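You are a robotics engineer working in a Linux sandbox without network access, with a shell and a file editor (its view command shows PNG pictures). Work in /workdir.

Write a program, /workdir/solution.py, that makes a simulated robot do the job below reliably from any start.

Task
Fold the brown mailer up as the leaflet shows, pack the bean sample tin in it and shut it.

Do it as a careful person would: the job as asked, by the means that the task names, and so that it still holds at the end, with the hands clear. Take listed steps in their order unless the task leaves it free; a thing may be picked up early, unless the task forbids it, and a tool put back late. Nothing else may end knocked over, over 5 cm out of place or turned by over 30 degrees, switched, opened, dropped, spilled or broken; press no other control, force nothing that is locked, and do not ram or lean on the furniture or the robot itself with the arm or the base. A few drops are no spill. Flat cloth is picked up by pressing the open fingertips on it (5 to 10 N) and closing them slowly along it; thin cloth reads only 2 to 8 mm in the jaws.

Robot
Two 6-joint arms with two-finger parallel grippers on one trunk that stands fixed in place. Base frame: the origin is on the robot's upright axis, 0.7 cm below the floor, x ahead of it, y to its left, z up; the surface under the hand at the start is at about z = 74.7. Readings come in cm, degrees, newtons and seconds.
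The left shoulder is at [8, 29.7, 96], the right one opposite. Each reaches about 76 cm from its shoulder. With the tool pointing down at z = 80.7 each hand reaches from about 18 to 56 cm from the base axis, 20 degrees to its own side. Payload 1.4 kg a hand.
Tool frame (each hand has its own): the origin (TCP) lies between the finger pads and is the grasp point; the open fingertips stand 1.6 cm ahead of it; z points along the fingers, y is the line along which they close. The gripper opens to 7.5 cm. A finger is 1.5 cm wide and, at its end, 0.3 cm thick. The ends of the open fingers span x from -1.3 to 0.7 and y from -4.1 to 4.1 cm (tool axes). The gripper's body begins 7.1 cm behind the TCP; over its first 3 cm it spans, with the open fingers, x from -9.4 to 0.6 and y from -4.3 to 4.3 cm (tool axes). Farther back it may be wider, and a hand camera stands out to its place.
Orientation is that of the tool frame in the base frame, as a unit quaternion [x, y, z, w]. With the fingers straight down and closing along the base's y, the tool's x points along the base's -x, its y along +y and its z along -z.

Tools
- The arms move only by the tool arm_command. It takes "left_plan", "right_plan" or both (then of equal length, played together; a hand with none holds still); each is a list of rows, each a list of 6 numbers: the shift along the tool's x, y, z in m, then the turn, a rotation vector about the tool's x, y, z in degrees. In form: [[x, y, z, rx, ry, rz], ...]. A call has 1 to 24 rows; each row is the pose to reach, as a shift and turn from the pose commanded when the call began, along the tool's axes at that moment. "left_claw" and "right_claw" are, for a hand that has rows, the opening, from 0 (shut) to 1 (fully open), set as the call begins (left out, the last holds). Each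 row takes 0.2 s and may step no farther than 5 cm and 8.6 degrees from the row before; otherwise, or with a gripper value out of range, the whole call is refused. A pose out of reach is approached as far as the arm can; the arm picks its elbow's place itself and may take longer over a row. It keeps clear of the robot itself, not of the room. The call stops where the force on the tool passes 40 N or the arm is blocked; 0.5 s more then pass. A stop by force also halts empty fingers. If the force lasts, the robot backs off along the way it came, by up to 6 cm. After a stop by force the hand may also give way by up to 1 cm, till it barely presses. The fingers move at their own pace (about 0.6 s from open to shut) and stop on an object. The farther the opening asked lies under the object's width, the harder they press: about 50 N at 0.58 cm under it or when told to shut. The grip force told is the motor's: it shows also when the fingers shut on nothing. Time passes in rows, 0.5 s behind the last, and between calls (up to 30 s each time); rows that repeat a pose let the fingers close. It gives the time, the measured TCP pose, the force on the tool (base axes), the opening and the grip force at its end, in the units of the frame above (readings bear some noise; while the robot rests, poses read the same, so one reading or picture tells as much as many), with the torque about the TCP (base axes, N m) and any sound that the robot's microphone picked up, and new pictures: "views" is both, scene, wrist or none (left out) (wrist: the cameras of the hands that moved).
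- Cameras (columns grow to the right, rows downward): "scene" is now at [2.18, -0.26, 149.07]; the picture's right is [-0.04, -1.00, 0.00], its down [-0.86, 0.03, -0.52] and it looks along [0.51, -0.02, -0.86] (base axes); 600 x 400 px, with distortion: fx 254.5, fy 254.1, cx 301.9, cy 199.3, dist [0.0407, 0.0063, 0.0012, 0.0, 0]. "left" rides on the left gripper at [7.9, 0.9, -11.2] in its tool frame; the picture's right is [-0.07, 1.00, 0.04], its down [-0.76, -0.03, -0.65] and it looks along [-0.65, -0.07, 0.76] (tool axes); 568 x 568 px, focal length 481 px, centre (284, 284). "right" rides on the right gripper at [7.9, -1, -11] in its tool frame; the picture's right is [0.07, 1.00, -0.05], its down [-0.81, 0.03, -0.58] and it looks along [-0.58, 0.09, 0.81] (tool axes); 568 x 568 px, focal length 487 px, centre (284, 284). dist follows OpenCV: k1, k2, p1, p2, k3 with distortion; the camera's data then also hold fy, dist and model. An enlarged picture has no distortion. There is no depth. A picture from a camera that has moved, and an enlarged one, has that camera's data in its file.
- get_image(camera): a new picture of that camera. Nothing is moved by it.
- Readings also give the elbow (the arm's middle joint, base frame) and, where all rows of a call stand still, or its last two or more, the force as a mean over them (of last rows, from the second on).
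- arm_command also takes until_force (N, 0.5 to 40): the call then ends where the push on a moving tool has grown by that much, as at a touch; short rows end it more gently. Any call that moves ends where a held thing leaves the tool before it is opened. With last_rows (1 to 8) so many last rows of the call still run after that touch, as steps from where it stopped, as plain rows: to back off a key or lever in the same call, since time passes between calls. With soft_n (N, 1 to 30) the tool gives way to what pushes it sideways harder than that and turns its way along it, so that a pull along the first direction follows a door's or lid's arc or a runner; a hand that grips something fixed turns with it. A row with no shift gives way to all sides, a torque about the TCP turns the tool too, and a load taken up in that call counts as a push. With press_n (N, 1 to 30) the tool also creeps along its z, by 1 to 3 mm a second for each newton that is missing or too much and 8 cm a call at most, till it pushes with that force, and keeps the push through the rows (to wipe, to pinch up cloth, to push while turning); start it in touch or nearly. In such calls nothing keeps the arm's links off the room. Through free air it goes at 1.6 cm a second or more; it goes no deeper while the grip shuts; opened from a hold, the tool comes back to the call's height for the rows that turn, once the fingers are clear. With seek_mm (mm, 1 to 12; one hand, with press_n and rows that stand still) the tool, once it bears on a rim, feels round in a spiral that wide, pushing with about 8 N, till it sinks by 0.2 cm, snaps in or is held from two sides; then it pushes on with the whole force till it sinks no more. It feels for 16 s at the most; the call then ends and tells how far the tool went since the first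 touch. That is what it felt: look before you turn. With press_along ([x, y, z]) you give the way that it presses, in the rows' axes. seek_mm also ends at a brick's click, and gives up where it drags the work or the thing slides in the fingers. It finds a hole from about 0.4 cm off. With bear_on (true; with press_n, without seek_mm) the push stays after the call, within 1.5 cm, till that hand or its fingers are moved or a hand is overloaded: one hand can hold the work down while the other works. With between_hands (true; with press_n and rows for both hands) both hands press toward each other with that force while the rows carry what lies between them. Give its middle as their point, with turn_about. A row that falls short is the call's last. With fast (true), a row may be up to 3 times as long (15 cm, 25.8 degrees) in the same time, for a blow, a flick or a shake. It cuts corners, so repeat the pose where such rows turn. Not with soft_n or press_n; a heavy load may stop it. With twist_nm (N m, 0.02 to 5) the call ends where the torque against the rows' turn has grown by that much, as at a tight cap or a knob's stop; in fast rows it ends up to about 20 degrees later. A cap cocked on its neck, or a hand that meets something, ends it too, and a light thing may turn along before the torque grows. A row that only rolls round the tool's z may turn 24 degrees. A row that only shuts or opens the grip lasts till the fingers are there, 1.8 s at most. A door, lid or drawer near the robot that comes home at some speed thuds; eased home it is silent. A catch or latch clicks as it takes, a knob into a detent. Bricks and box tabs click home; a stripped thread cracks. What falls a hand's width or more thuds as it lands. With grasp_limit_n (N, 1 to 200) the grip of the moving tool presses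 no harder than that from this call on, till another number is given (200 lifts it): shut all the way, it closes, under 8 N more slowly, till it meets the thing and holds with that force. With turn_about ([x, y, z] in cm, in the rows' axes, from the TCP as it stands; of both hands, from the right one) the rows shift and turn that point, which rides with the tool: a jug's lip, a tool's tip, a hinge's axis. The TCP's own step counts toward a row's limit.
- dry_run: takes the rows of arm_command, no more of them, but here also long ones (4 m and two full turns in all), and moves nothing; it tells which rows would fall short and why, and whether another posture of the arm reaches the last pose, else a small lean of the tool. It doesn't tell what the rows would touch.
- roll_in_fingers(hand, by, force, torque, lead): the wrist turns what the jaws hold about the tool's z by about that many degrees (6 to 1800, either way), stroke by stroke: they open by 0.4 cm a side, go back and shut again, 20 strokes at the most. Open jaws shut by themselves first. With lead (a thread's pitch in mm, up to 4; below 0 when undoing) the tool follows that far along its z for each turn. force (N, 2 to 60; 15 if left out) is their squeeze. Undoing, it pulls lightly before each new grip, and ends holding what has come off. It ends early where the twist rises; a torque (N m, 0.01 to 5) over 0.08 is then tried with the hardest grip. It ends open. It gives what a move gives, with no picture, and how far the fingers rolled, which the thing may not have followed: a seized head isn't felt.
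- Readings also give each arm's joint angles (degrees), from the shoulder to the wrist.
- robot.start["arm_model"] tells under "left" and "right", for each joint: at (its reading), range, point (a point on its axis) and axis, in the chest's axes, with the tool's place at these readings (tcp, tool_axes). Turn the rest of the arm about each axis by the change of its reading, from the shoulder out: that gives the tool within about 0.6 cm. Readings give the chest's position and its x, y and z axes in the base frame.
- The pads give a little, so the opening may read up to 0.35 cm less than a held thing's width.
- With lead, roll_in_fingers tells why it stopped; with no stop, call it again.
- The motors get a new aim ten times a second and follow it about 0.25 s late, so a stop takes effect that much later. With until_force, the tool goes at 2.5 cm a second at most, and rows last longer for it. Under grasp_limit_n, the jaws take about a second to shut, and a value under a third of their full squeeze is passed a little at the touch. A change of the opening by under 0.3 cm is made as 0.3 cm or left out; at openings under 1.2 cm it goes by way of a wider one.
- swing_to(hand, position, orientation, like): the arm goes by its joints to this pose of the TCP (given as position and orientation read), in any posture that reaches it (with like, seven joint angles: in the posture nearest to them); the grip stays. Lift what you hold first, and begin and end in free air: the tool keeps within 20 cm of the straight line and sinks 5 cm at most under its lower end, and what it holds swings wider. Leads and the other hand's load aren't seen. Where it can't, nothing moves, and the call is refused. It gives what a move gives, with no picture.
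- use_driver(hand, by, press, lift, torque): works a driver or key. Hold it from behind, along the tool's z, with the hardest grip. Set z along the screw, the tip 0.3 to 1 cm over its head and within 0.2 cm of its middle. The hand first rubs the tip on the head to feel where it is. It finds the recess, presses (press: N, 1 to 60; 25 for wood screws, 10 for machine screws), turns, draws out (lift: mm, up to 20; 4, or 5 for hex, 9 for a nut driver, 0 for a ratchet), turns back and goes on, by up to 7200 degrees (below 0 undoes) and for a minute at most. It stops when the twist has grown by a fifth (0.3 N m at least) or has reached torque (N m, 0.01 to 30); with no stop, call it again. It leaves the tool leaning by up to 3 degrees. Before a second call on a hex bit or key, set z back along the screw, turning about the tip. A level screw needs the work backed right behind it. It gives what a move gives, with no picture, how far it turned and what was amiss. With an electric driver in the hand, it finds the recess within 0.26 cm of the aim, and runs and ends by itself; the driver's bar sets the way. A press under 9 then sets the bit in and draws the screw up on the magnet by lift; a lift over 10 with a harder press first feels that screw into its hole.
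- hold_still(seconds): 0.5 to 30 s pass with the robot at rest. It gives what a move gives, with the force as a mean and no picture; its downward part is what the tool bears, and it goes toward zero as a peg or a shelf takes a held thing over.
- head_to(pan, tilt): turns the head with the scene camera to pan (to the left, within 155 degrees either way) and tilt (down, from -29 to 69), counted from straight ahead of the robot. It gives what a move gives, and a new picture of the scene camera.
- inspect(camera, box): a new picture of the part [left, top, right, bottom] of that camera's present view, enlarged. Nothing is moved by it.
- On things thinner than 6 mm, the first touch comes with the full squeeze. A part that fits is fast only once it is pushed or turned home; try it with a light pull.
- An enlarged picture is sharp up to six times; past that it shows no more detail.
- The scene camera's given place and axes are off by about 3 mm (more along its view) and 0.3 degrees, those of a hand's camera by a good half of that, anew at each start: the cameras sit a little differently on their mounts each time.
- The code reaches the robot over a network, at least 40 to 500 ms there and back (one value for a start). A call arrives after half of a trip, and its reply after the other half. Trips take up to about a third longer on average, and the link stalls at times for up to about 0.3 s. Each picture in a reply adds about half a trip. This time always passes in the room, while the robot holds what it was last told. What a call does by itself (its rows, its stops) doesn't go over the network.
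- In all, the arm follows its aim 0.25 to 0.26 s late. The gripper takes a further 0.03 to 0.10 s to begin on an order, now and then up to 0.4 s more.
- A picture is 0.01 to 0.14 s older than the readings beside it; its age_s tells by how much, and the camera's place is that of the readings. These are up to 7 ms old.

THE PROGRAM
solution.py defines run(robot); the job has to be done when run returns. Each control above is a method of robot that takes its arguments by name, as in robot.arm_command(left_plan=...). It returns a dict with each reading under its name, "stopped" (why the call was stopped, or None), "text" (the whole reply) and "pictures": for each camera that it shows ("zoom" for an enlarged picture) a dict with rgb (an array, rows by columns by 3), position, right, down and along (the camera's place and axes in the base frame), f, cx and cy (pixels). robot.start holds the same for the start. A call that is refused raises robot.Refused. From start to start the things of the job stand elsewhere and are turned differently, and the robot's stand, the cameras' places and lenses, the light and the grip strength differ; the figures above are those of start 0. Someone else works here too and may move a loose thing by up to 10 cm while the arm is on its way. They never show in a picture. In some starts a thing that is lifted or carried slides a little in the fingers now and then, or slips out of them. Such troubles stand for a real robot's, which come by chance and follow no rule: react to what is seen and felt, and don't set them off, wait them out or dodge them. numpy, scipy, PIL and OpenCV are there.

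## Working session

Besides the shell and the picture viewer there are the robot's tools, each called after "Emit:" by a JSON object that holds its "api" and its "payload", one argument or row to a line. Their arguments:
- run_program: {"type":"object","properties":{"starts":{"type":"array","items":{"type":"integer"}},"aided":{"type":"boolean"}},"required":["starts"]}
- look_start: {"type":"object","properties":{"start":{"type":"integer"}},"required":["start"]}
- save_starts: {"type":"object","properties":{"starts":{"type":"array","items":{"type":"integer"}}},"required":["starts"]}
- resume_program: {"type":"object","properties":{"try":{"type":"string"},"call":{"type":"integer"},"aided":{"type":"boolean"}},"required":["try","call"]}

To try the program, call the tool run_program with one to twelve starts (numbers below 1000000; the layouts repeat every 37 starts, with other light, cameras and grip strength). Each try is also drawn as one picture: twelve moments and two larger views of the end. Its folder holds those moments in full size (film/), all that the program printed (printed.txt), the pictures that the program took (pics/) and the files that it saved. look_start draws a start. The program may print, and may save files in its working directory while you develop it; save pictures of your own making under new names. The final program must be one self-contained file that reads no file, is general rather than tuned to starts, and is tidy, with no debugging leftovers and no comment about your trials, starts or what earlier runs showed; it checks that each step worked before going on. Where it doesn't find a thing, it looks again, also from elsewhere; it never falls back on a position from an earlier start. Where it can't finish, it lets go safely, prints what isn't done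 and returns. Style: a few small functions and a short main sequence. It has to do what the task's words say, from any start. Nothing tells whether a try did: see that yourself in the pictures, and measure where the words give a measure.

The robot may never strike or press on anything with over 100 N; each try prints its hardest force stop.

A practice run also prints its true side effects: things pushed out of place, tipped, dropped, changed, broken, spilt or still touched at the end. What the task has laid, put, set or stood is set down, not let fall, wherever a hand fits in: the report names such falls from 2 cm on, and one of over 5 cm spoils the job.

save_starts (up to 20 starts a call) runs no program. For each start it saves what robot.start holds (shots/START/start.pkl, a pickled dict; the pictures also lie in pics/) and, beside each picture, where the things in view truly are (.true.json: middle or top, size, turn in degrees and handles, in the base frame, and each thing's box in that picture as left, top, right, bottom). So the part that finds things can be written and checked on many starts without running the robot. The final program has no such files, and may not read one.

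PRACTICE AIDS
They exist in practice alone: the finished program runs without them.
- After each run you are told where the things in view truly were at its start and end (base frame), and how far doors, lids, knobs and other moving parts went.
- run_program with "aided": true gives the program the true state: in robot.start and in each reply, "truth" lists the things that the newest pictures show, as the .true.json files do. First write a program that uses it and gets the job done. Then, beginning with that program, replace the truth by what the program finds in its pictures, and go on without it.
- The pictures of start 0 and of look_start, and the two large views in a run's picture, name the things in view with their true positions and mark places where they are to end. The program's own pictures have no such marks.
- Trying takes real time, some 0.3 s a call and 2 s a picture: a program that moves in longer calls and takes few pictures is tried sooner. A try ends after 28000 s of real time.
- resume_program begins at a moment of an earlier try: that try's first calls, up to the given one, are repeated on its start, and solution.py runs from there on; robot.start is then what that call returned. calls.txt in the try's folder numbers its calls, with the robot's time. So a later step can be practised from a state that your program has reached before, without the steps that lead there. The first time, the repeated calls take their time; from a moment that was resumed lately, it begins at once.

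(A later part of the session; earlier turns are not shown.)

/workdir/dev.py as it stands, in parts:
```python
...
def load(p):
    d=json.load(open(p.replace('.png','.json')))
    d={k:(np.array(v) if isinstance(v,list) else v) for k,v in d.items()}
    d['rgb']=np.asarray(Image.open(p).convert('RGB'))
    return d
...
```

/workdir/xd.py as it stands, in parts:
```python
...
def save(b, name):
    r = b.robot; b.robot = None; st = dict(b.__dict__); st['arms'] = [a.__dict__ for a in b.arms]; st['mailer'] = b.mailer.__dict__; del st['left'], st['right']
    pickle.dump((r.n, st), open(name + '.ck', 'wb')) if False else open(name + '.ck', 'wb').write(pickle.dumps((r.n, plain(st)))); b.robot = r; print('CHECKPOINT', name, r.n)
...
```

```bash
cd /workdir && cat m3_model.py m6_skills.py m7_steps.py xd.py x3.py x4.py mk
```

```text
# ---------------------------------------------------------------- the mailer

TABLE_GUESS = 74.2
TIN, LABEL = (12.5, 5.5, 3.4), (4.4, 7.5)
CARD = .3
HALF_WIDTH, HALF_DEPTH, WALL = 10.85, 6.65, 6.25
Panel = namedtuple('Panel', 'parent hinge out corners')


def make_panels():
    """Each panel of the flat blank: its parent, a point of its crease, the way it extends, its corners."""
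    def both(half):
        return half + [(-u, v) for u, v in half[::-1]]

    ear = [(10.5, 6.95), (16.3, 6.95), (16.65, 7.3), (16.65, 11.15), (14.2, 12.48), (10.5, 12.73)]
    table = {
        'base': (None, NIL, NIL, both([(10.85, -6.65), (10.85, 6.65)])),
        'front': ('base', 6.65, -V, both([(.4, -11.93), (.85, -12.28), (1.05, -12.9), (10.5, -12.9), (10.5, -6.65)])),
        'back': ('base', 6.65, V, both([(10.5, 6.65), (10.5, 12.9)])),
        'lid': ('back', 12.9, V, both([(9.7, 12.9), (9.7, 25.85)])),
        'tuck': ('lid', 25.85, V, both([(9.25, 25.85), (9.25, 29.3), (9.08, 30.2), (8.58, 30.93), (7.85, 31.43),
                                        (6.95, 31.6)]))}
    for side, s in (('right ', 1), ('left ', -1)):
        for name, (parent, crease, corners) in {
            'outer': ('base', 10.85, [(10.85, -6.65), (11.3, -6.8), (17.1, -6.8), (17.1, 6.8), (11.3, 6.8),
                                      (10.85, 6.65)]),
            'top': (side + 'outer', 17.1, [(17.1, -6.4), (17.8, -6.4), (17.8, 6.4), (17.1, 6.4)]),
            'inner': (side + 'top', 17.8, [(u, v) for v, u in both([(6.4, 17.8), (6.08, 23.85), (4.75, 23.85),
                                                                    (4.5, 24.15), (2.45, 24.15), (2.2, 23.85)])]),
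            'back ear': ('back', 10.5, ear),
            'front ear': ('front', 10.5, [(u, -v) for u, v in ear]),
            'wing': ('lid', 9.7, [(9.7, 13.2), (10.6, 13.36), (11.5, 13.85), (12.4, 14.62), (13.3, 15.72),
                                  (14.2, 17.1), (15.05, 18.7), (15.05, 23.35), (9.7, 25.25)])}.items():
            table[side + name] = (parent, crease, s * U, [(s * u, v) for u, v in corners])
    return {name: Panel(parent, crease * out + CARD / 2 * Z, out, np.array([(u, v, CARD / 2) for u, v in corners]))
            for name, (parent, crease, out, corners) in table.items()}


def cover(panel):
    """Points spread over a panel and along its rim."""
    corners = panel.corners
    rim = np.vstack([np.linspace(a, b, int(norm(b - a)) + 1, endpoint=False)
                     for a, b in zip(corners, np.roll(corners, -1, 0))])
    inside = [(u, v, CARD / 2) for u, v in product(np.arange(-24, 32, 1.2), repeat=2)
              if cv2.pointPolygonTest(np.float32(corners[:, :2]), (u, v), True) > .5]
    return np.array([*rim, *inside])


PANELS = make_panels()
COVER = {name: cover(panel) for name, panel in PANELS.items()}


def family(name):
    """A panel and all that hangs on it."""
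    return [name] + [kin for child in PANELS if PANELS[child].parent == name for kin in family(child)]


class Mailer:
    """Where the mailer lies (x, y, the table's z, yaw) and how far each crease is folded."""

    def __init__(self, place, folds=None):
        self.place, self.folds = np.array(place, float), dict(folds or dict.fromkeys(PANELS, 0.))

    def world(self, points):
        return self.place[:3] + points @ turn(self.place[3] * Z).T

    def local(self, points):
        return (points - self.place[:3]) @ turn(self.place[3] * Z)

    def hand(self, pose):
        R = turn(self.place[3] * Z)
        return Pose(self.world(pose.p), R @ pose.R, R @ pose.force)

    def folded(self, name, points):
        """Where points of a panel of the flat blank are now, in the mailer's axes."""
        while name != 'base':
            panel = PANELS[name]
            points = panel.hinge + (points - panel.hinge) @ turn(self.folds[name] * np.cross(panel.out, Z)).T
            name = panel.parent
        return points

    def bent(self, name, angle):
        return Mailer(self.place, {**self.folds, name: angle})

    def ways(self, name):
        """The way a panel extends now, and the way it goes when it is folded further."""
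        root, out, up = self.folded(name, np.array([NIL, PANELS[name].out, Z]))
        return out - root, up - root

    def angle_of(self, name, point):
        """How far a panel would have to be folded to pass through this point of the room."""
        out, up = self.bent(name, 0).ways(name)
        arm = self.local(point) - self.folded(name, PANELS[name].hinge)
        return (atan(arm @ up, arm @ out) + 90) % 360 - 90

    def swept(self, name, top):
        return np.vstack([self.bent(name, angle).balls(family(name)) for angle in np.arange(top, self.folds[name], -12)])

    def balls(self, names=PANELS):
        points = np.vstack([self.folded(name, COVER[name]) for name in names])
        points = self.world(points[points[:, 2] > CARD])
        return np.column_stack([points, np.full(len(points), CARD)])


# ---------------------------------------------------------------- handling card

def tip(point, z, x=-V, force=NIL):
    return Pose(np.array(point, float), axes(z, x), np.array(force, float))


def slant(right, front=0):
    """The way the fingers point when the hand leans so far to the right and to the front."""
    return unit([-sin(right) * cos(front), sin(front), -cos(right) * cos(front)])


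def shifted(pose, by, force=NIL):
    return Pose(pose.p + by, pose.R, np.array(force, float))


def reach(bench, arm, pose, gap=0):
    bench.travel(arm, bench.mailer.hand(pose), gap)


def stroke(bench, arm, poses, step=1., **options):
    """Lead a hand through poses that are given in the mailer's axes."""
    if not bench.move({arm: [bench.mailer.hand(pose) for pose in poses]}, step, **options):
        raise Failed(f'the {arm.name} hand was stopped')


def withdraw(bench, arm, *shifts):
    """Stop pushing, and go by these shifts along the mailer's axes."""
    now = arm.pose()
    bench.move({arm: [shifted(now, turn(bench.mailer.place[3] * Z) @ by) for by in np.cumsum([NIL, *shifts], 0)]}, 1.5)


def hold(bench, arm, spots, way, swept, force=22, against=NIL):
    """Press the card down at one of these spots, as far as can be from the other hand's way."""
    other = bench.other(arm)
    way = [bench.mailer.hand(pose) for pose in way]
    passing = np.vstack([other.balls(pose) for pose in (way + other.commands(way))[::2]]) + [0, 0, 0, 1.5]
    things = np.vstack([bench.things(), swept, passing])

    def ease(pose):
        pose = bench.mailer.hand(shifted(pose, NIL, against - force * Z))
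        command = arm.commands([pose])[0]
        margin = min(arm.angles_for(pose)[1], inverse(arm.side, *command[:2])[1]) / 4 - 1
        if margin < 0 or norm(command.p - pose.p) > 13.5:
            return -9
        balls = arm.balls(command)
        return min(1, margin, bench.room(arm, pose, things, True), ball_gap(balls, passing), mount_gap(balls))
    pose = max((tip((*spot, CARD), slant(-arm.side * right, front), turn(roll * Z) @ -V) for spot, right, front, roll
                in product(spots, (15, 30, 45), (10, 25, -10), (0, 30, -30, 60, -60, 90, -90))), key=ease)
    print('  hold', pose.p, pose.R[:, 2], pose.R[:, 0], round(ease(pose), 1))
    if ball_gap(arm.balls(bench.mailer.hand(pose)), other.balls(other.pose())) < 5:
        bench.park(other)
    reach(bench, arm, shifted(pose, 2.5 * Z))
    stroke(bench, arm, [pose, shifted(pose, NIL, -force * Z), shifted(pose, NIL, against - force * Z)])


Edge = namedtuple('Edge', 'panel spot R push bend')


def prying(mailer, edge, angle, extra=0):
    return pushing(mailer, edge.panel, angle, (*edge.spot, 0), edge.R, edge.bend * min(1, angle / 14) + extra, edge.push)


def pry(bench, arm, edge, top):
    """Butt the fingertips against a panel's free edge and carry it up by friction. Gives the angle reached."""
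    panel, start = PANELS[edge.panel], prying(bench.mailer, edge, 0)
    reach(bench, arm, shifted(start, 1.8 * panel.out + 3 * Z))
    stroke(bench, arm, [shifted(start, off * panel.out, -down * Z - inward * panel.out) for off, down, inward in
                        ((1.2, 0, 0), (1.2, 4, 0), (.1, 4, 7), (.1, 8, 3), (.1, 6, edge.push), (0, 0, edge.push))], .7)
    reached, extra = -9, 1
    while reached < top and extra < 8:
        angle = bench.mailer.angle_of(edge.panel, arm.pose().p)
        miss = bench.mailer.local(arm.pose().p) - prying(bench.mailer, edge, angle).p
        print('%.0f(%.1f)' % (angle, norm(miss)), end=' ')
        if norm(miss) > 2 or angle > max(reached, 0) + 25:
            break
        reached, extra = angle, extra + .7 * (angle < reached + 2)
        stroke(bench, arm, [prying(bench.mailer, edge, max(angle, 0) + 6, extra)], .3)
    note(bench, 'pried')
    return reached


def pushing(mailer, name, angle, point, R, force, inward=0):
    """The pose that pushes on this point of a panel when that is folded so far."""
    mailer = mailer.bent(name, angle)
    along, up = mailer.ways(name)
    return Pose(mailer.folded(name, np.array(point, float)), R, force * up - inward * along)


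def press_home(bench, arm, pose):
    """Push harder till the fingers have got to this pose."""
    for _ in range(4):
        short = (pose.p - bench.mailer.local(arm.pose().p)) @ unit(pose.force)
        print('  short %.2f' % short, end='')
        if short < .15:
            break
        pose = pose._replace(force=pose.force + unit(pose.force) * min(short, 1) * (1.2 + 2 * unit(pose.force)[2] ** 2))
        stroke(bench, arm, [pose])


def drag(bench, place, spots):
    """Press both hands on the card and slide it to a new place."""
    start = bench.mailer.place
    grips = {arm: axes(turn(-90 * Z) @ slant(-20 * arm.side, 15), -U) for arm in bench.arms}
    stages = [Mailer(p) for p in np.linspace(start, place, int(abs(place[3] - start[3]) / 6) + 2)]
    ways = {arm: [Pose(m.world(np.array(spots[arm], float)), grips[arm], -12 * Z) for m in stages] for arm in bench.arms}
    for arm, way in ways.items():
        bench.travel(arm, shifted(way[0], 3 * Z), 0)
        way[1:] = [b._replace(force=b.force + 5 * unit(b.p - a.p)) for a, b in zip(way, way[1:])]
    bench.move({arm: [shifted(way[0], NIL), *way, shifted(way[-1], NIL), shifted(way[-1], 3 * Z)]
                for arm, way in ways.items()}, 1.)
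    bench.mailer.place = np.array(place, float)

# ---------------------------------------------------------------- the leaflet's steps

def settled(angle):
    """Where a crease comes to rest after it was folded so far."""
    return .58 * (angle - 14)


def raise_front(bench):
    left, right = bench.arms
    first = pry_way(bench.mailer, 'front', (3, -12.9), axes(slant(20), U), 15, 5, 30)
    way = pry_way(bench.mailer, 'front', (3, -12.9), axes(slant(20, 12), U), 8, 5, 30)
    over = [pushing(bench.mailer, 'front', a, [3, np.interp(a, [55, 100], [-12.9, -11.5]), np.interp(a, [55, 90, 150], [0, -.3, -.15])],
                    axes(slant(np.interp(a, [60, 100], [20, 30]), np.interp(a, [30, 70], [12, 0])), U), 5.5,
                    np.interp(a, [30, 70], [8, 0])) for a in range(35, 156, 5)]
    hold(bench, left, product((-1, -3, -6), (2, 4)), first + way + over, bench.mailer.swept('front', 160), 27, -7 * V)
    pry(bench, right, first)
    withdraw(bench, right, -3 * V)
    note(bench, 'released')
    pry(bench, right, way)
    stroke(bench, right, over)
    press_home(bench, right, over[-1])
    note(bench, '155', right)
    stroke(bench, right, [shifted(pose, NIL) for pose in over[:5:-2]] + [shifted(over[6], 3 * Z - V)])
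    bench.mailer.folds['front'] = settled(155)
    withdraw(bench, left, 3 * Z)
    note(bench, 'released')


def lid_way(mailer, angles, radius):
    return [pushing(mailer, 'back', a, [-8, HALF_DEPTH + radius, np.interp(a, [0, 10, 120, 160], [0, -.6, -.6, -.1])],
                    axes(slant(np.interp(a, [90, 160], [-55, -35]), np.interp(a, [30, 90, 160], [24, 18, 5])), -V),
                    33 / radius * min(1, a / 15), np.interp(a, [70, 100, 150], [0, 14 / radius, 0])) for a in angles]


def raise_back(bench):
    left, right = bench.arms
    way = pry_way(bench.mailer, 'left wing', (-15.05, 20), axes(slant(0, 28), -V), 12, 3.3, 55)
    hold(bench, right, [(0, 20), (6, 20), (6, 17)], way, bench.mailer.swept('left wing', 45), 26, -6 * U)
    if pry(bench, left, way):
        stroke(bench, left, way[12:])
    note(bench, 'pried', left)
    withdraw(bench, left, -4 * U)
    bench.mailer.folds['left wing'] = settled(55)
    withdraw(bench, right, 3 * Z)
    note(bench, 'released')
    way = lid_way(bench.mailer, range(0, 111, 5), 11)
    hold(bench, right, [(0, 2), (2, 0), (4, -1)], way, bench.mailer.swept('back', 112), 26)
    reach(bench, left, shifted(way[0], 2 * Z - 9.5 * U))
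    stroke(bench, left, [shifted(way[0], -8.5 * U, -Z), shifted(way[0], -5 * U, 3 * U), shifted(way[0], NIL, 4 * U)], .7)
    note(bench, 'under', left)
    stroke(bench, left, [shifted(pose, NIL, pose.force + 2 * U) for pose in way[:5]])
    stroke(bench, left, [shifted(pose, NIL, pose.force + U) for pose in way[5:]], 1.5)
    note(bench, '110', left)
    stroke(bench, left, way[:8:-1] + [shifted(way[8], NIL)], 2)
    bench.mailer.folds['back'] = settled(110)
    withdraw(bench, right, 3 * Z)
    note(bench, 'released')
    way = lid_way(bench.mailer, range(45, 156, 5), 14)
    hold(bench, right, [(16, 0), (18, 0), (20, 0)], way, bench.mailer.swept('back', 160), 28, 2 * V)
    stroke(bench, left, way, 1.5)
    press_home(bench, left, way[-1])
    note(bench, '155', left)
    stroke(bench, left, [shifted(pose, NIL) for pose in way[:3:-1]] + [shifted(way[4], -10 * U)], 2)
    bench.mailer.folds['back'] = settled(155)
    withdraw(bench, right, 3 * Z)
    note(bench, 'released')

# ---- dev helpers
import pickle, time, os
np.set_printoptions(precision=1, suppress=True, linewidth=200)
_take = Rig.take
def take(self, reply):
    for l in reply['text'].split('\n'):
        if not l.startswith(('t:', 'left_', 'right_', 'chest', 'head', 'stops so')) and 'joints allow' not in l and 'pics/' not in l: print('  >>', l[:130])
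    return _take(self, reply)
Rig.take = take
class Count:
    def __init__(s, robot, n=0): s.r, s.n, s.start, s.Refused = robot, n, robot.start, robot.Refused
    def __getattr__(s, k):
        def f(**kw):
            r = getattr(s.r, k)(**kw); s.n += 1; return r
        return f
def short(n): return n.replace('brown mailer', '').replace(' wall', '').replace('lid wing', 'wing').replace(' flap', '').strip()
def true_place(truth):
    T = {short(t['name']): t for t in truth}; m = T.get('')
    if m is None: return None
    A = [(0, 0)]; B = [m['centre'][:2]]
    for n in ('front', 'back', 'left outer', 'right outer'):
        if n in T: A += [PANELS[n].hinge[:2]]; B += [T[n]['pivot'][:2]]
    A = np.array(A) @ [1, 1j]; B = np.array(B) @ [1, 1j]
    a = np.angle(((B - B.mean()) * np.conj(A - A.mean())).sum() + 10 * np.exp(1j * np.radians(m['yaw']))); o = B.mean() - A.mean() * np.exp(1j * a)
    return np.array([o.real, o.imag, m['centre'][2], np.degrees(a), m['tilt']])
SHOTS = []
USE_TRUTH = True
def note(b, tag='', arm=None):
    pic = b.look_close(b.mailer.world(4 * V + 5 * Z), 240); T = b.seen.get('truth')
    if T is None: return
    p = true_place(T); o = ''
    if not hasattr(b, 'bias'): b.bias = b.mailer.place - p[:4]; b.tf = dict(b.mailer.folds)
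    if arm: o += '%s tip %s err %s m%d ' % (arm.name[0], b.mailer.local(arm.pose().p), b.mailer.local(arm.pose().p) - b.mailer.local(arm.goal.p), arm.angles_for(arm.goal)[1])
    if p is not None:
        d = p[:4] + b.bias - b.mailer.place
        if norm(d[:3]) > .2 or abs(d[3]) > .8 or p[4]: o += 'MOVED %s tilt %d ' % (d, p[4])
        if USE_TRUTH: b.mailer.place += d * [1, 1, 0, 1]
    for t in T:
        n = short(t['name'])
        if 'now' in t:
            if abs(t['now'] - b.tf[n]) > 1.5: o += '%s=%.0f ' % (n.replace('left ', 'L').replace('right ', 'R'), t['now'])
            b.tf[n] = t['now']
            if USE_TRUTH: b.mailer.folds[n] = t['now']
    print(b.robot.n, tag, o)
    SHOTS.append((tag, pic, None if p is None else p[:4] + b.bias, dict(b.tf), np.vstack([a.balls(a.pose()) for a in b.arms])))
def save(b, name):
    r = b.robot; b.robot = None; st = dict(b.__dict__); st['arms'] = [a.__dict__ for a in b.arms]; st['mailer'] = b.mailer.__dict__; del st['left'], st['right']
    pickle.dump((r.n, st), open(name + '.ck', 'wb')) if False else open(name + '.ck', 'wb').write(pickle.dumps((r.n, plain(st)))); b.robot = r; print('CHECKPOINT', name, r.n)
def plain(x):
    if isinstance(x, Pose): return ('POSE', *x)
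    if isinstance(x, dict): return {k: plain(v) for k, v in x.items()}
    if isinstance(x, list): return [plain(v) for v in x]
    return x
def restore(robot, path):
    n, st = pickle.load(open('/workdir/runs/' + path + '.ck', 'rb')); b = Bench(Count(robot, n))
    for a, d in zip(b.arms, st.pop('arms')): a.__dict__.update({k: Pose(*v[1:]) if isinstance(v, tuple) else v for k, v in d.items()})
    b.mailer.__dict__.update(st.pop('mailer')); del st['robot']; b.__dict__.update(st); return b
def run(robot):
    try: main(robot)
    except Exception as e:
        import traceback; print('EXC', repr(e), [(f.name, f.lineno) for f in traceback.extract_tb(e.__traceback__)][1:])
    pickle.dump(SHOTS, open('shots.pkl', 'wb')); pickle.dump(LOG, open('log.pkl', 'wb'))
_send = Rig.send
def send(self, commands, options):
    n = max(map(len, commands.values())); P = [commands.get(a, [a.command] * n) for a in self.arms]
    g = [ball_gap(self.left.balls(l), self.right.balls(r)) for l, r in zip(*P)]; k = int(np.argmin(g))
    if g[k] < 1:
        A, B = self.left.balls(P[0][k]), self.right.balls(P[1][k]); G = cdist(A[:, :3], B[:, :3]) - A[:, 3:] - B[:, 3]
        print('  ARMS %.1f' % g[k], *np.unravel_index(G.argmin(), G.shape))
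    for a in commands:
        q, m = min((inverse(a.side, *c[:2]) for c in commands[a]), key=lambda t: t[1])
        if m < 1: print('  LIMIT', a.name, q)
    ok = _send(self, commands, options)
    for a in commands: LOG.append((a.side, ok, a.q, inverse(a.side, *commands[a][-1][:2])[0], commands[a][-1].force, self.reply[a.name + '_ft_force'], self.reply[a.name + '_torque'], a.pose().p - a.goal.p))
    return ok
LOG = []
Rig.send = send
def main(robot):
    b=restore(robot,'013_start3/dragged');note(b);L,R=b.arms
    raise_front(b);save(b,'front');raise_back(b);b.park(*b.arms);note(b,'parked');save(b,'back')
def main(robot):
    b=restore(robot,'013_start3/dragged');L,R=b.arms;note(b)
    e=Edge('front',(2.5,-12.9),axes(slant(20),U),14,5)
    hold(b,L,product((1,-1,-3),(2,4)),[prying(b.mailer,e,a) for a in range(0,40,5)],b.mailer.swept('front',40),28,-8*V)
    for k in range(3):
        a=pry(b,R,e,30);withdraw(b,R,-3*V);note(b)
        if a>30: break
    withdraw(b,L,3*Z)
    e=Edge('left wing',(-15.05,20),axes(slant(0,28),-V),10,3.3)
    hold(b,R,[(0,20),(6,20)],[prying(b.mailer,e,a) for a in range(0,60,5)],b.mailer.swept('left wing',40),26,-5*U)
    pry(b,L,e,50);withdraw(b,L,-4*U);withdraw(b,R,3*Z);note(b)
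    for A,s,n in ((L,-1,'left outer'),(R,1,'right outer')):
        e=Edge(n,(23.85*s,0),axes(slant(0,15),-V),7,1.5)
        hold(b,b.other(A),[(0,0)],[prying(b.mailer,e,a) for a in range(0,40,5)],b.mailer.swept(n,40),22,3*s*U)
        pry(b,A,e,30);withdraw(b,A,4*s*U);withdraw(b,b.other(A),3*Z);note(b)
#!/bin/sh
cd /workdir; cat m[1-9]_*.py xd.py "$@" > solution.py
```

```bash
cd /workdir && cat m4_vision.py m5_bench.py
```

```text
# ---------------------------------------------------------------- seeing

def camera_axes(pic):
    return np.column_stack([pic['right'], pic['down'], pic['along']])


def project(pic, points):
    x, y, z = np.moveaxis((points - pic['position']) @ camera_axes(pic), -1, 0)
    x, y = x / np.maximum(z, .1), y / np.maximum(z, .1)
    k1, k2, p1, p2, k3 = pic.get('dist', np.zeros(5))
    r = x * x + y * y
    radial = 1 + r * (k1 + r * (k2 + r * k3))
    return np.stack([pic['f'] * (x * radial + 2 * p1 * x * y + p2 * (r + 2 * x * x)) + pic['cx'] - .5,
                     pic.get('fy', pic['f']) * (y * radial + 2 * p2 * x * y + p1 * (r + 2 * y * y)) + pic['cy'] - .5], -1)


def sample(image, pixels):
    return map_coordinates(image, np.moveaxis(pixels[..., ::-1], -1, 0), order=1, mode='nearest')


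def blur(image, sigma):
    return cv2.GaussianBlur(np.asarray(image, np.float32), (0, 0), sigma)


def redness(rgb):
    rgb = blur(rgb, 1.2) + 4
    return np.log(rgb[..., 0] / rgb[..., 1])


def signed_distance(mask):
    """Distance in pixels from the mask's border, negative inside."""
    outside, inside = (cv2.distanceTransform(m.astype(np.uint8), cv2.DIST_L2, 0) for m in (~mask, mask))
    return np.where(mask, .5 - inside, outside - .5)


def make_blank_field():
    mask = np.zeros((2000, 2000), np.uint8)
    for panel in PANELS.values():
        cv2.fillPoly(mask, [np.int32((panel.corners[:, :2] + 40) * 25 * 16)], 1, shift=4)
    return signed_distance(mask > 0) / 25 + .02


BLANK_FIELD = make_blank_field()


def blank_distance(points):
    """How far points in the mailer's axes lie outside the flat blank's outline."""
    return sample(BLANK_FIELD, (points[..., :2] + 40) * 25)


def outline_rays(pic):
    """Rays, in the camera's axes, along the border between brown card and green table."""
    red = redness(pic['rgb'])
    down, across = np.gradient(blur(red, 1.2))
    rows, columns = np.nonzero(cv2.Canny(np.int16(across * 1e4), np.int16(down * 1e4), 250, 400, L2gradient=True))
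    pixels = np.column_stack([columns, rows])
    way = unit(np.column_stack([across[rows, columns], down[rows, columns]]))
    profile = sample(red, pixels + np.arange(-6, 7)[:, None, None] * way)
    low, high = profile[:2].mean(0), profile[-2:].mean(0)
    step = (high - low) * (high > .04) * (low > -.55)
    clean = step > max(.25, .8 * np.percentile(np.r_[step, 0], 85))
    shift = (.5 - (profile[2:-2] - low)[:, clean] / (high - low)[clean]).sum(0)
    pixels = (pixels[clean] + shift[:, None] * way[clean])[::3]
    return np.column_stack([pixels + .5 - [pic['cx'], pic['cy']], np.full(len(pixels), pic['f'])])


def outline_misfit(mailer, eye, rays):
    eye, rays = mailer.local(eye), rays @ turn(mailer.place[3] * Z)
    slopes = rays / np.minimum(rays[:, 2:], -1)
    return np.minimum(*(blank_distance(eye + (z - eye[2]) * slopes) for z in (0, CARD)))


def fit(misfit, start, spread, scales, usual=None):
    """Robust least squares, from coarse to fine, with a weak pull towards the usual values."""
    usual, found = start if usual is None else usual, start
    for scale in scales:
        def cost(x):
            e = misfit(x) / scale
            return np.r_[.3 * e / np.hypot(1, e), (x - usual) / spread]
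        found = least_squares(lambda t: cost(found + (t - 1) * spread), np.ones(len(start)), diff_step=.001,
                              max_nfev=12, ftol=1e-3).x * spread - spread + found
    return found


PLAN_STEP = .5
PLAN = np.stack(np.meshgrid(np.arange(0, 100, PLAN_STEP), np.arange(-65, 85, PLAN_STEP), [0.]), -1)[:, :, 0]


def from_above(pic, height):
    """The picture redrawn as a plan of the level at this height."""
    return cv2.remap(pic['rgb'], np.float32(project(pic, PLAN + height * Z)), None, cv2.INTER_LINEAR)


def best_match(plan, weights, reach, yaws):
    """Where and how turned a pattern of weights fits a plan best: the match, x, y and the yaw."""
    count = int(reach / PLAN_STEP)
    grid = np.stack(np.meshgrid(*[np.arange(-count, count + 1) * PLAN_STEP] * 2, [0.]), -1)[:, :, 0]
    plan, found = np.pad(np.float32(plan), count, mode='edge'), []
    for yaw in yaws:
        high, low = weights(grid @ turn(yaw * Z))
        pattern = np.float32(high / high.sum() - low / low.sum())
        _, match, _, (column, row) = cv2.minMaxLoc(cv2.matchTemplate(plan, pattern, cv2.TM_CCORR))
        found.append((match, *PLAN[row, column, :2], yaw))
    return max(found)


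def spot_blank(pic):
    """The rough place of the flat blank in a wide picture, or None."""
    def weights(points):
        return blank_distance(points) < 0, abs(blank_distance(points) - 2) < 2
    plan = np.clip(redness(from_above(pic, TABLE_GUESS)), -.2, .2)
    match, x, y, yaw = best_match(plan, weights, 37, range(-225, 135, 5))
    return [x, y, TABLE_GUESS, yaw] if match > .13 else None


def spot_tin(pic, table):
    """The rough place of the tin in a wide picture, by its pale label on the dark teal lid, or None."""
    def weights(points):
        along, across = abs(points[..., 0]), abs(points[..., 1])
        return (along < 3.3) & (across < 1.8), (abs(along - 5.1) < .8) & (across < 2.2)
    plan = blur(from_above(pic, table + TIN[2]), .6) + 4
    match, x, y, yaw = best_match(np.clip(np.log(plan[..., 0] / plan[..., 1]), -.9, -.1), weights, 7, range(0, 180, 10))
    return np.array([x, y, table, yaw]) if match > .25 else None


def fit_tin(pic, place):
    """The tin's exact place from its label in a close picture, or None."""
    grid = np.stack(np.meshgrid(*[np.arange(-100, 101) / 10] * 2, [TIN[2]]), -1)[:, :, 0] + place[:3]
    red = sample(blur(pic['rgb'][..., 0], 1), project(pic, grid))
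    pale = np.uint8(red > .6 * np.percentile(red[80:121, 80:121], 80))
    pale = cv2.morphologyEx(pale, cv2.MORPH_OPEN, np.ones((3, 3)))
    for contour in cv2.findContours(pale, cv2.RETR_LIST, cv2.CHAIN_APPROX_SIMPLE)[0]:
        middle, sides, yaw = cv2.minAreaRect(contour)
        if norm(np.sort(sides) / 10 - LABEL) < .8:
            return np.array([*grid[0, 0, :2] + np.array(middle) / 10, place[2], yaw + 90 * (sides[1] > sides[0])])
    return None


def map_table(pic, mailer):
    """The table's front edge (its inward normal and offset), and balls that fence off the leaflet."""
    red = redness(from_above(pic, mailer.place[2]))
    distance = blank_distance(mailer.local(PLAN))
    table, card = np.percentile(red[abs(distance - 4) < 2], 40), np.median(red[distance < -1])
    green = cv2.morphologyEx(np.uint8(red < .75 * table + .25 * card), cv2.MORPH_OPEN, np.ones((7, 7)))
    _, labels = cv2.connectedComponents(green | np.uint8(distance < 2))
    top = (labels == np.median(labels[distance < 0])) & (green > 0)
    points = PLAN[top]

    def support(way):
        return np.sum((points @ way < (points @ way).min() + 1) & (points[:, 0] > MOUNT_SHADOW + 2))
    inward = max((turn(angle * Z) @ U for angle in np.arange(-35, 80, .5)), key=support)
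    offset = (points @ inward).min() - .5
    strange = np.uint8(~top & (distance > 2) & (PLAN @ inward > offset + 35) & (PLAN[..., 0] > MOUNT_SHADOW))
    strange = cv2.morphologyEx(strange, cv2.MORPH_OPEN, cv2.getStructuringElement(cv2.MORPH_ELLIPSE, (17, 17)))
    rim = PLAN[abs(signed_distance(strange > 0) + 6) < .5][::3]
    fence = [np.column_stack([rim + .5 * h * unit(rim) + (mailer.place[2] + h) * Z, np.full(len(rim), 3.2)])
             for h in range(1, 27, 5)]
    return (inward, offset), np.vstack(fence)


def fit_blank(pic, place, height_spread):
    rays = outline_rays(pic) @ camera_axes(pic).T

    def misfit(x):
        return outline_misfit(Mailer(x[:4]), pic['position'], rays) - x[4]
    found = fit(misfit, np.r_[place, 0], np.array([5, 5, height_spread, 15, .05]), (1.5, .5, .15))
    return found[:4], np.sum(abs(misfit(found)) < .2)


def take_view(arm, pic):
    """What is needed of a hand camera's picture: the joint angles, and the eye and rays in the hand's axes."""
    p, R, _ = arm.read
    return arm.link_angles(), R.T @ (pic['position'] - p), outline_rays(pic) @ camera_axes(pic).T @ R


def camera_mount(arm, q, errors):
    p, R, _ = arm.corrected(q, errors)
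    return Pose(p + R @ errors[18:21], R @ turn(errors[21:]))


def locate_hand(arm, mailer, view, scales):
    """The pose of the camera's mount at which the flat blank looks as in this view, or None."""
    q, eye, rays = view
    p, R, _ = camera_mount(arm, q, arm.errors)
    rays = rays[abs(outline_misfit(mailer, p + R @ eye, rays @ R.T)) < 2.5 * scales[0]]

    def misfit(x):
        return outline_misfit(mailer, p + x[:3] + turn(x[3:]) @ R @ eye, rays @ (turn(x[3:]) @ R).T)
    found = fit(misfit, np.zeros(6), np.repeat([.7, 2.5], 3), scales)
    if np.sum(abs(misfit(found)) < .1) < max(80, .6 * len(rays)):
        return None
    return Pose(p + found[:3], turn(found[3:]) @ R)


def fit_arm(arm, mailer, views):
    """Fit the arm's errors to its views of the flat blank. Gives the number of views that agree."""
    def misfit(errors):
        pairs = [(camera_mount(arm, q, errors), pose) for q, pose in seen if pose is not None]
        return np.ravel([[a.p - b.p, turn_of(a.R @ b.R.T) / 4] for a, b in pairs])
    for scales in ((1.6, .6, .2, .06), (.5, .2, .06)):
        seen = [(view[0], locate_hand(arm, mailer, view, scales)) for view in views]
        arm.errors = fit(misfit, arm.errors, 12 * ERROR_SPREAD, (1, .3), USUAL_ERRORS)
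    return np.sum(norm(misfit(arm.errors).reshape(-1, 6)) < .5)


# ---------------------------------------------------------------- the bench

PARKED = np.array([-60, -15, 95, 72, 90, 0])


class Bench(Rig):
    """The robot with all that it knows of the table, the leaflet, the mailer and the tin."""

    def __init__(self, robot):
        super().__init__(robot)
        self.mailer = Mailer([0, 0, TABLE_GUESS, 0])
        self.tin = self.edge = self.wide = None
        self.fence = np.zeros((0, 4))
        self.random = np.random.default_rng(0)

    def inland(self, points):
        """How far points lie from the table's front edge."""
        return points @ self.edge[0] - self.edge[1]

    def tin_balls(self):
        if self.tin is None:
            return np.zeros((0, 4))
        points = np.array(list(product(np.linspace(-4.8, 4.8, 5), (-1.3, 1.3), [1.7])))
        return np.column_stack([self.tin[:3] + points @ turn(self.tin[3] * Z).T, np.full(len(points), 2.)])

    def things(self):
        return np.vstack([self.fence, self.tin_balls(), self.mailer.balls()])

    def other(self, arm):
        return self.left if arm is self.right else self.right

    def room(self, arm, pose, things, touching=False):
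        """The least distance of the arm from these things, the robot's mount and the table."""
        balls = arm.balls(pose)
        _, _, z, r = balls.T
        return min(ball_gap(balls, things), mount_gap(balls), (z - r)[r > 1.2 * touching].min() - self.mailer.place[2])

    def route(self, arm, goal):
        """A way through free air, even in the joints, with detours as far as they are needed."""
        other = self.other(arm)
        things = np.vstack([self.things(), other.balls(other.pose()) + [0, 0, 0, 2]])
        ends = np.array([arm.link_angles(), arm.angles_for(goal)[0]])
        rooms = [min(3, self.room(arm, pose, things) - .3) for pose in (arm.pose(), goal)]
        for attempt in range(600):
            detour = self.random.normal(size=(2, 6)) * [1, 1, 1, 1, .6, 1] + [0, -1, 0, 0, 0, 0]
            knots = np.linspace(*ends, 4) + np.pad(detour, ((1, 1), (0, 0))) * min(attempt / 5, 25)
            knots[1:3] = np.clip(knots[1:3], JOINT_LOW + [8, 8, 40, 8, 8, 8], JOINT_HIGH - 8)
            way = [arm.corrected(q, arm.errors) for a, b in zip(knots, knots[1:])
                   for q in np.linspace(a, b, int(max(abs(b - a) / [3, 3, 3, 5, 5, 6])) + 2)[1:]]
            if all(self.room(arm, pose, things) > min(3, *(r + norm(pose.p - end.p) / 6 for r, end in
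                                                           zip(rooms, (way[0], goal)))) for pose in way):
                return way
        raise Failed(f'the {arm.name} hand finds no free way')

    def travel(self, arm, goal, gap=None, **options):
        if gap is not None and abs(gap - arm.gap) > .3:
            self.move({arm: [arm.goal]}, gap=gap)
        if not self.move({arm: self.route(arm, goal)}, step=4.4, **options):
            raise Failed(f'the {arm.name} hand was stopped on its way')

    def park(self, *arms):
        for arm in arms:
            self.travel(arm, arm.corrected(PARKED, arm.errors))

    def look_wide(self, pan=12, tilt=56):
        self.wide = self.take(self.robot.head_to(pan=pan, tilt=tilt))['pictures']['scene']
        return self.wide

    def look_close(self, point, width):
        half = np.array([width / 2, width / 3])
        middle = np.clip(project(self.wide, point), half, [600, 400] - half)
        box = np.r_[middle - half, middle + half].astype(int).tolist()
        self.seen = self.robot.inspect(camera='scene', box=box)
        return self.seen['pictures']['zoom']


GAZES = (12, 56), (-15, 56), (35, 58), (10, 45)


def survey(bench):
    """Find the blank, the table's edge and the leaflet."""
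    bench.move({arm: [Pose(*forward(arm.side, q)[:2]) for q in np.linspace(arm.q, [arm.q[0], *PARKED[1:]], 4)]
                for arm in bench.arms}, step=4, gap=0)
    bench.park(*bench.arms)
    for gaze in GAZES:
        place = spot_blank(bench.look_wide(*gaze))
        if place is not None:
            place, support = fit_blank(bench.look_close(Mailer(place).world(6 * V), 240), place, 1.5)
            if support > 120:
                bench.mailer = Mailer(place)
                bench.edge, bench.fence = map_table(bench.wide, bench.mailer)
                return
    raise Failed('the flat mailer was not found')


def find_tin(bench):
    for gaze in GAZES:
        place = spot_tin(bench.look_wide(*gaze), bench.mailer.place[2])
        bench.tin = None if place is None else fit_tin(bench.look_close(place[:3] + TIN[2] * Z, 102), place)
        if bench.tin is not None:
            return
    raise Failed('the tin was not found')


def viewpoints(bench, arm, count):
    """Poses, as unlike each other as can be, from which the hand's camera sees corners of the blank."""
    things, found = bench.things(), []
    for _ in range(1500):
        lean, tilt, roll, distance = bench.random.uniform([-5, -10, -110, 25], [35, 50, 110, 32])
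        R = turn(-lean * V) @ turn(-arm.side * tilt * U) @ axes(-Z, -U) @ turn(roll * Z)
        corner = bench.mailer.world(bench.random.choice([[17, -8, 0], [17, 8, 0], [12, 14, 0], [10, 25, 0]])
                                    * [bench.random.choice([-1, 1]), 1, 1])
        pose = Pose(corner - R @ ([7.9, 0, -12.7] + distance * unit([-.4, 0, 1])), R)
        q, margin = arm.angles_for(pose)
        if margin > 10 and bench.inland(corner) > 5 and corner[0] > 26 and bench.room(arm, pose, things) > 4:
            found.append((q / [15, 20, 25, 25, 20, 50], pose))
    chosen = [min(found, key=lambda view: norm(view[0] - np.mean([q for q, _ in found], 0)))]
    while len(chosen) < count:
        chosen.append(max(found, key=lambda view: min(norm(view[0] - q) for q, _ in chosen)))
    return [pose for _, pose in chosen[:1] + sorted(chosen[1:], key=lambda view: view[0][5])]


def calibrate(bench, arm):
    """Learn how the arm truly stands at its readings, from its camera's pictures of the flat blank."""
    views, rests = [], []
    for pose in viewpoints(bench, arm, 11):
        bench.travel(arm, pose)
        bench.take(bench.robot.hold_still(seconds=.5))
        rests.append((arm.q, arm.lag()))
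        views.append(take_view(arm, bench.robot.get_image(camera=arm.name)['pictures'][arm.name]))
    arm.learn_friction(rests)
    agreeing = fit_arm(arm, bench.mailer, views)
    bench.park(arm)
    return agreeing
```

```bash
cd /workdir && cat fake.py t1.py dl.py mont.py; ls runs; ls runs/033_start3 runs/033_start3/film; cat runs/033_start3/printed.txt
```

```text
# offline kinematic check: python3 fake.py  (exec it, then call trial(fn, place, folds))
exec(open('/workdir/dl.py').read())
np.set_printoptions(precision=1)
TAG=[]
def note(b,tag='',arm=None): 
    if VERB: print(tag,end=' | ')
VERB=False
def fmove(self,ways,step=2.5,gap=None,**o):
    n=max(map(len,ways.values()));w=[]
    for a in ways:
        if gap is not None:a.gap=gap
    P={a:[ways[a][min(k,len(ways[a])-1)] for k in range(n)] if a in ways else [a.goal]*n for a in self.arms}
    C={a:a.commands(P[a]) if a in ways else [a.command]*n for a in self.arms}
    g=min(min(ball_gap(self.left.balls(l),self.right.balls(r)) for l,r in zip(X[self.left],X[self.right])) for X in (P,C))
    if g<1.5:w.append('ARMS %.1f'%g)
    for a in ways:
        k,(q,m)=min(enumerate(inverse(a.side,*c[:2]) for c in C[a]),key=lambda t:t[1][1])
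        if m<5:w.append('LIMIT %s %d/%d m%.0f %s'%(a.name,k,n,m,q.round()))
        x,_,z,r=np.vstack([a.balls(c) for c in C[a]]).T;mo=(np.hypot(np.maximum(x-15.5,0),np.maximum(z-89.3,0))-r).min()
        if mo<1.5:w.append('MOUNT %.1f'%mo)
        B=np.vstack([a.balls(c) for c in P[a]]);idx=np.nonzero(B[:,3]>1)[0];B=B[idx];t=(B[:,2]-B[:,3]).min()-self.mailer.place[2]
        if t<.8:w.append('TABLE %.1f'%t)
        for nm in PANELS:
            M=self.mailer.balls([nm])
            if len(M) and nm not in IGNORE:
                G=(cdist(B[:,:3],M[:,:3])-B[:,3:]-.15).min(1)
                if G.min()<.6:w.append('%s:%s %.1f (%d/%d ball %d)'%(a.name[0],nm,G.min(),idx[G.argmin()]//50,n,idx[G.argmin()]%50))
    if w:
        import traceback
        print('   !',[(f.name,f.lineno) for f in traceback.extract_stack() if f.filename.startswith(('m7','m8','m9'))][-1:],*w)
    for a in ways:
        a.goal=P[a][-1];a.command=C[a][-1];a.q=a.angles_for(a.goal)[0];a.read=Pose(*forward(a.side,a.q)[:2])
    return True
Rig.move=fmove;IGNORE=set()
Arm.link_angles=lambda s:s.q
def fresh(place,folds={}):
    b=Bench(Fake);b.mailer=Mailer(place);b.mailer.folds.update(folds);b.edge=(turn(30*Z)@U,10)
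    for a in b.arms: fmove(b,{a:[a.corrected(PARKED,a.errors)]},gap=0)
    return b
exec(open('/workdir/fake.py').read())
for place in ((41.5,-3,74.5,-90),(41.5,14,73.5,-90)):
    print(place);b=fresh(place);t=time.time()
    try: raise_front(b);IGNORE.add("left wing");raise_back(b)
    except Failed as e: print(e)
    print(time.time()-t)
import glob,time,pickle,os,sys
os.chdir('/workdir')
for f in sorted(glob.glob('m[1-9]_*.py')): exec(compile(open(f).read(),f,'exec'))
np.set_printoptions(precision=2,suppress=True,linewidth=200)
START=pickle.load(open('shots/0/start.pkl','rb'))
class Fake: start=START
import sys, numpy as np
from PIL import Image, ImageDraw
def mont(files,out,cols=3,scale=1.0,gain=1.0):
    ims=[Image.open(f).convert('RGB') for f in files]
    ims=[i.resize((int(i.width*scale),int(i.height*scale)),Image.LANCZOS) for i in ims]
    w=max(i.width for i in ims);h=max(i.height for i in ims)
    rows=(len(ims)+cols-1)//cols
    M=Image.new('RGB',(w*cols,h*rows))
    for k,i in enumerate(ims):
        a=np.asarray(i).astype(float)
        g=gain if gain>0 else min(2.5,115/max(1,a.mean()))
        i=Image.fromarray(np.clip(a*g,0,255).astype(np.uint8))
        ImageDraw.Draw(i).text((3,3),files[k].split('/')[-1],fill=(255,255,0))
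        M.paste(i,((k%cols)*w,(k//cols)*h))
    M.save(out)
if __name__=='__main__':
    mont(sys.argv[5:],sys.argv[1],int(sys.argv[2]),float(sys.argv[3]),float(sys.argv[4]))
002_start0
003_start0
004_start3
005_start18
005_start3
006_start3
007_start3
008_start3
009_start3
010_start3
011_start0
011_start11
011_start13
011_start14
011_start2
011_start4
011_start5
011_start8
012_start0
012_start11
012_start4
013_start3
014_start3
015_start3
016_start3
017_start3
018_start3
019_start3
020_start3
021_start3
022_start3
023_start3
024_start3
025_start3
026_start3
027_start3
028_start3
029_start3
030_start3
031_start3
032_start3
033_start3
runs/033_start3:
calls.txt
film
film.png
log.pkl
pics
printed.txt
shots.pkl
solution.py

runs/033_start3/film:
00_247s.png
01_247s.png
02_263s.png
03_263s.png
04_263s.png
05_263s.png
06_277s.png
07_277s.png
08_277s.png
09_277s.png
10_292s.png
11_292s.png
103  
  hold [-3.   2.   0.3] [ 0.5 -0.2 -0.9] [-0.5 -0.9 -0.1] 1.0
-1(1.0) 2(1.0) 4(1.0) 7(1.1) 10(1.1) 12(1.1) 13(1.1) 17(1.1) 21(1.1) 26(1.1) 36(1.1) 119 pried front=37 
121  
  hold [ 0.  20.   0.3] [-0.3  0.2 -1. ] [-0.  -1.  -0.2] -9
EXC Failed('the right hand finds no free way') [('main', 986), ('hold', 772), ('reach', 737), ('travel', 642), ('route', 637)]
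```

```bash
cd /workdir && ls runs/033_start3/pics | tail -5; tail -8 runs/033_start3/calls.txt | cut -c1-200; python3 - <<'E'
import pickle,numpy as np
from PIL import Image
S=pickle.load(open('runs/033_start3/shots.pkl','rb'))
for s in S: print(s[0],s[1]['rgb'].shape,s[3]['front'])
Image.fromarray(np.hstack([s[1]['rgb'] for s in S[1:]])).resize((1400,467)).save('/tmp/a.png')
E
```

```text
130_zoom.png
148_zoom.json
148_zoom.png
150_zoom.json
150_zoom.png
117 275.7 s arm_command
118 277.4 s arm_command
119 277.7 s inspect
120 280.6 s arm_command
121 280.9 s inspect
122 284.2 s arm_command
123 289.9 s arm_command
124 292.1 s arm_command
 (396, 600, 3) 0.0
pried (396, 600, 3) 37.1
 (396, 600, 3) 37.1
```

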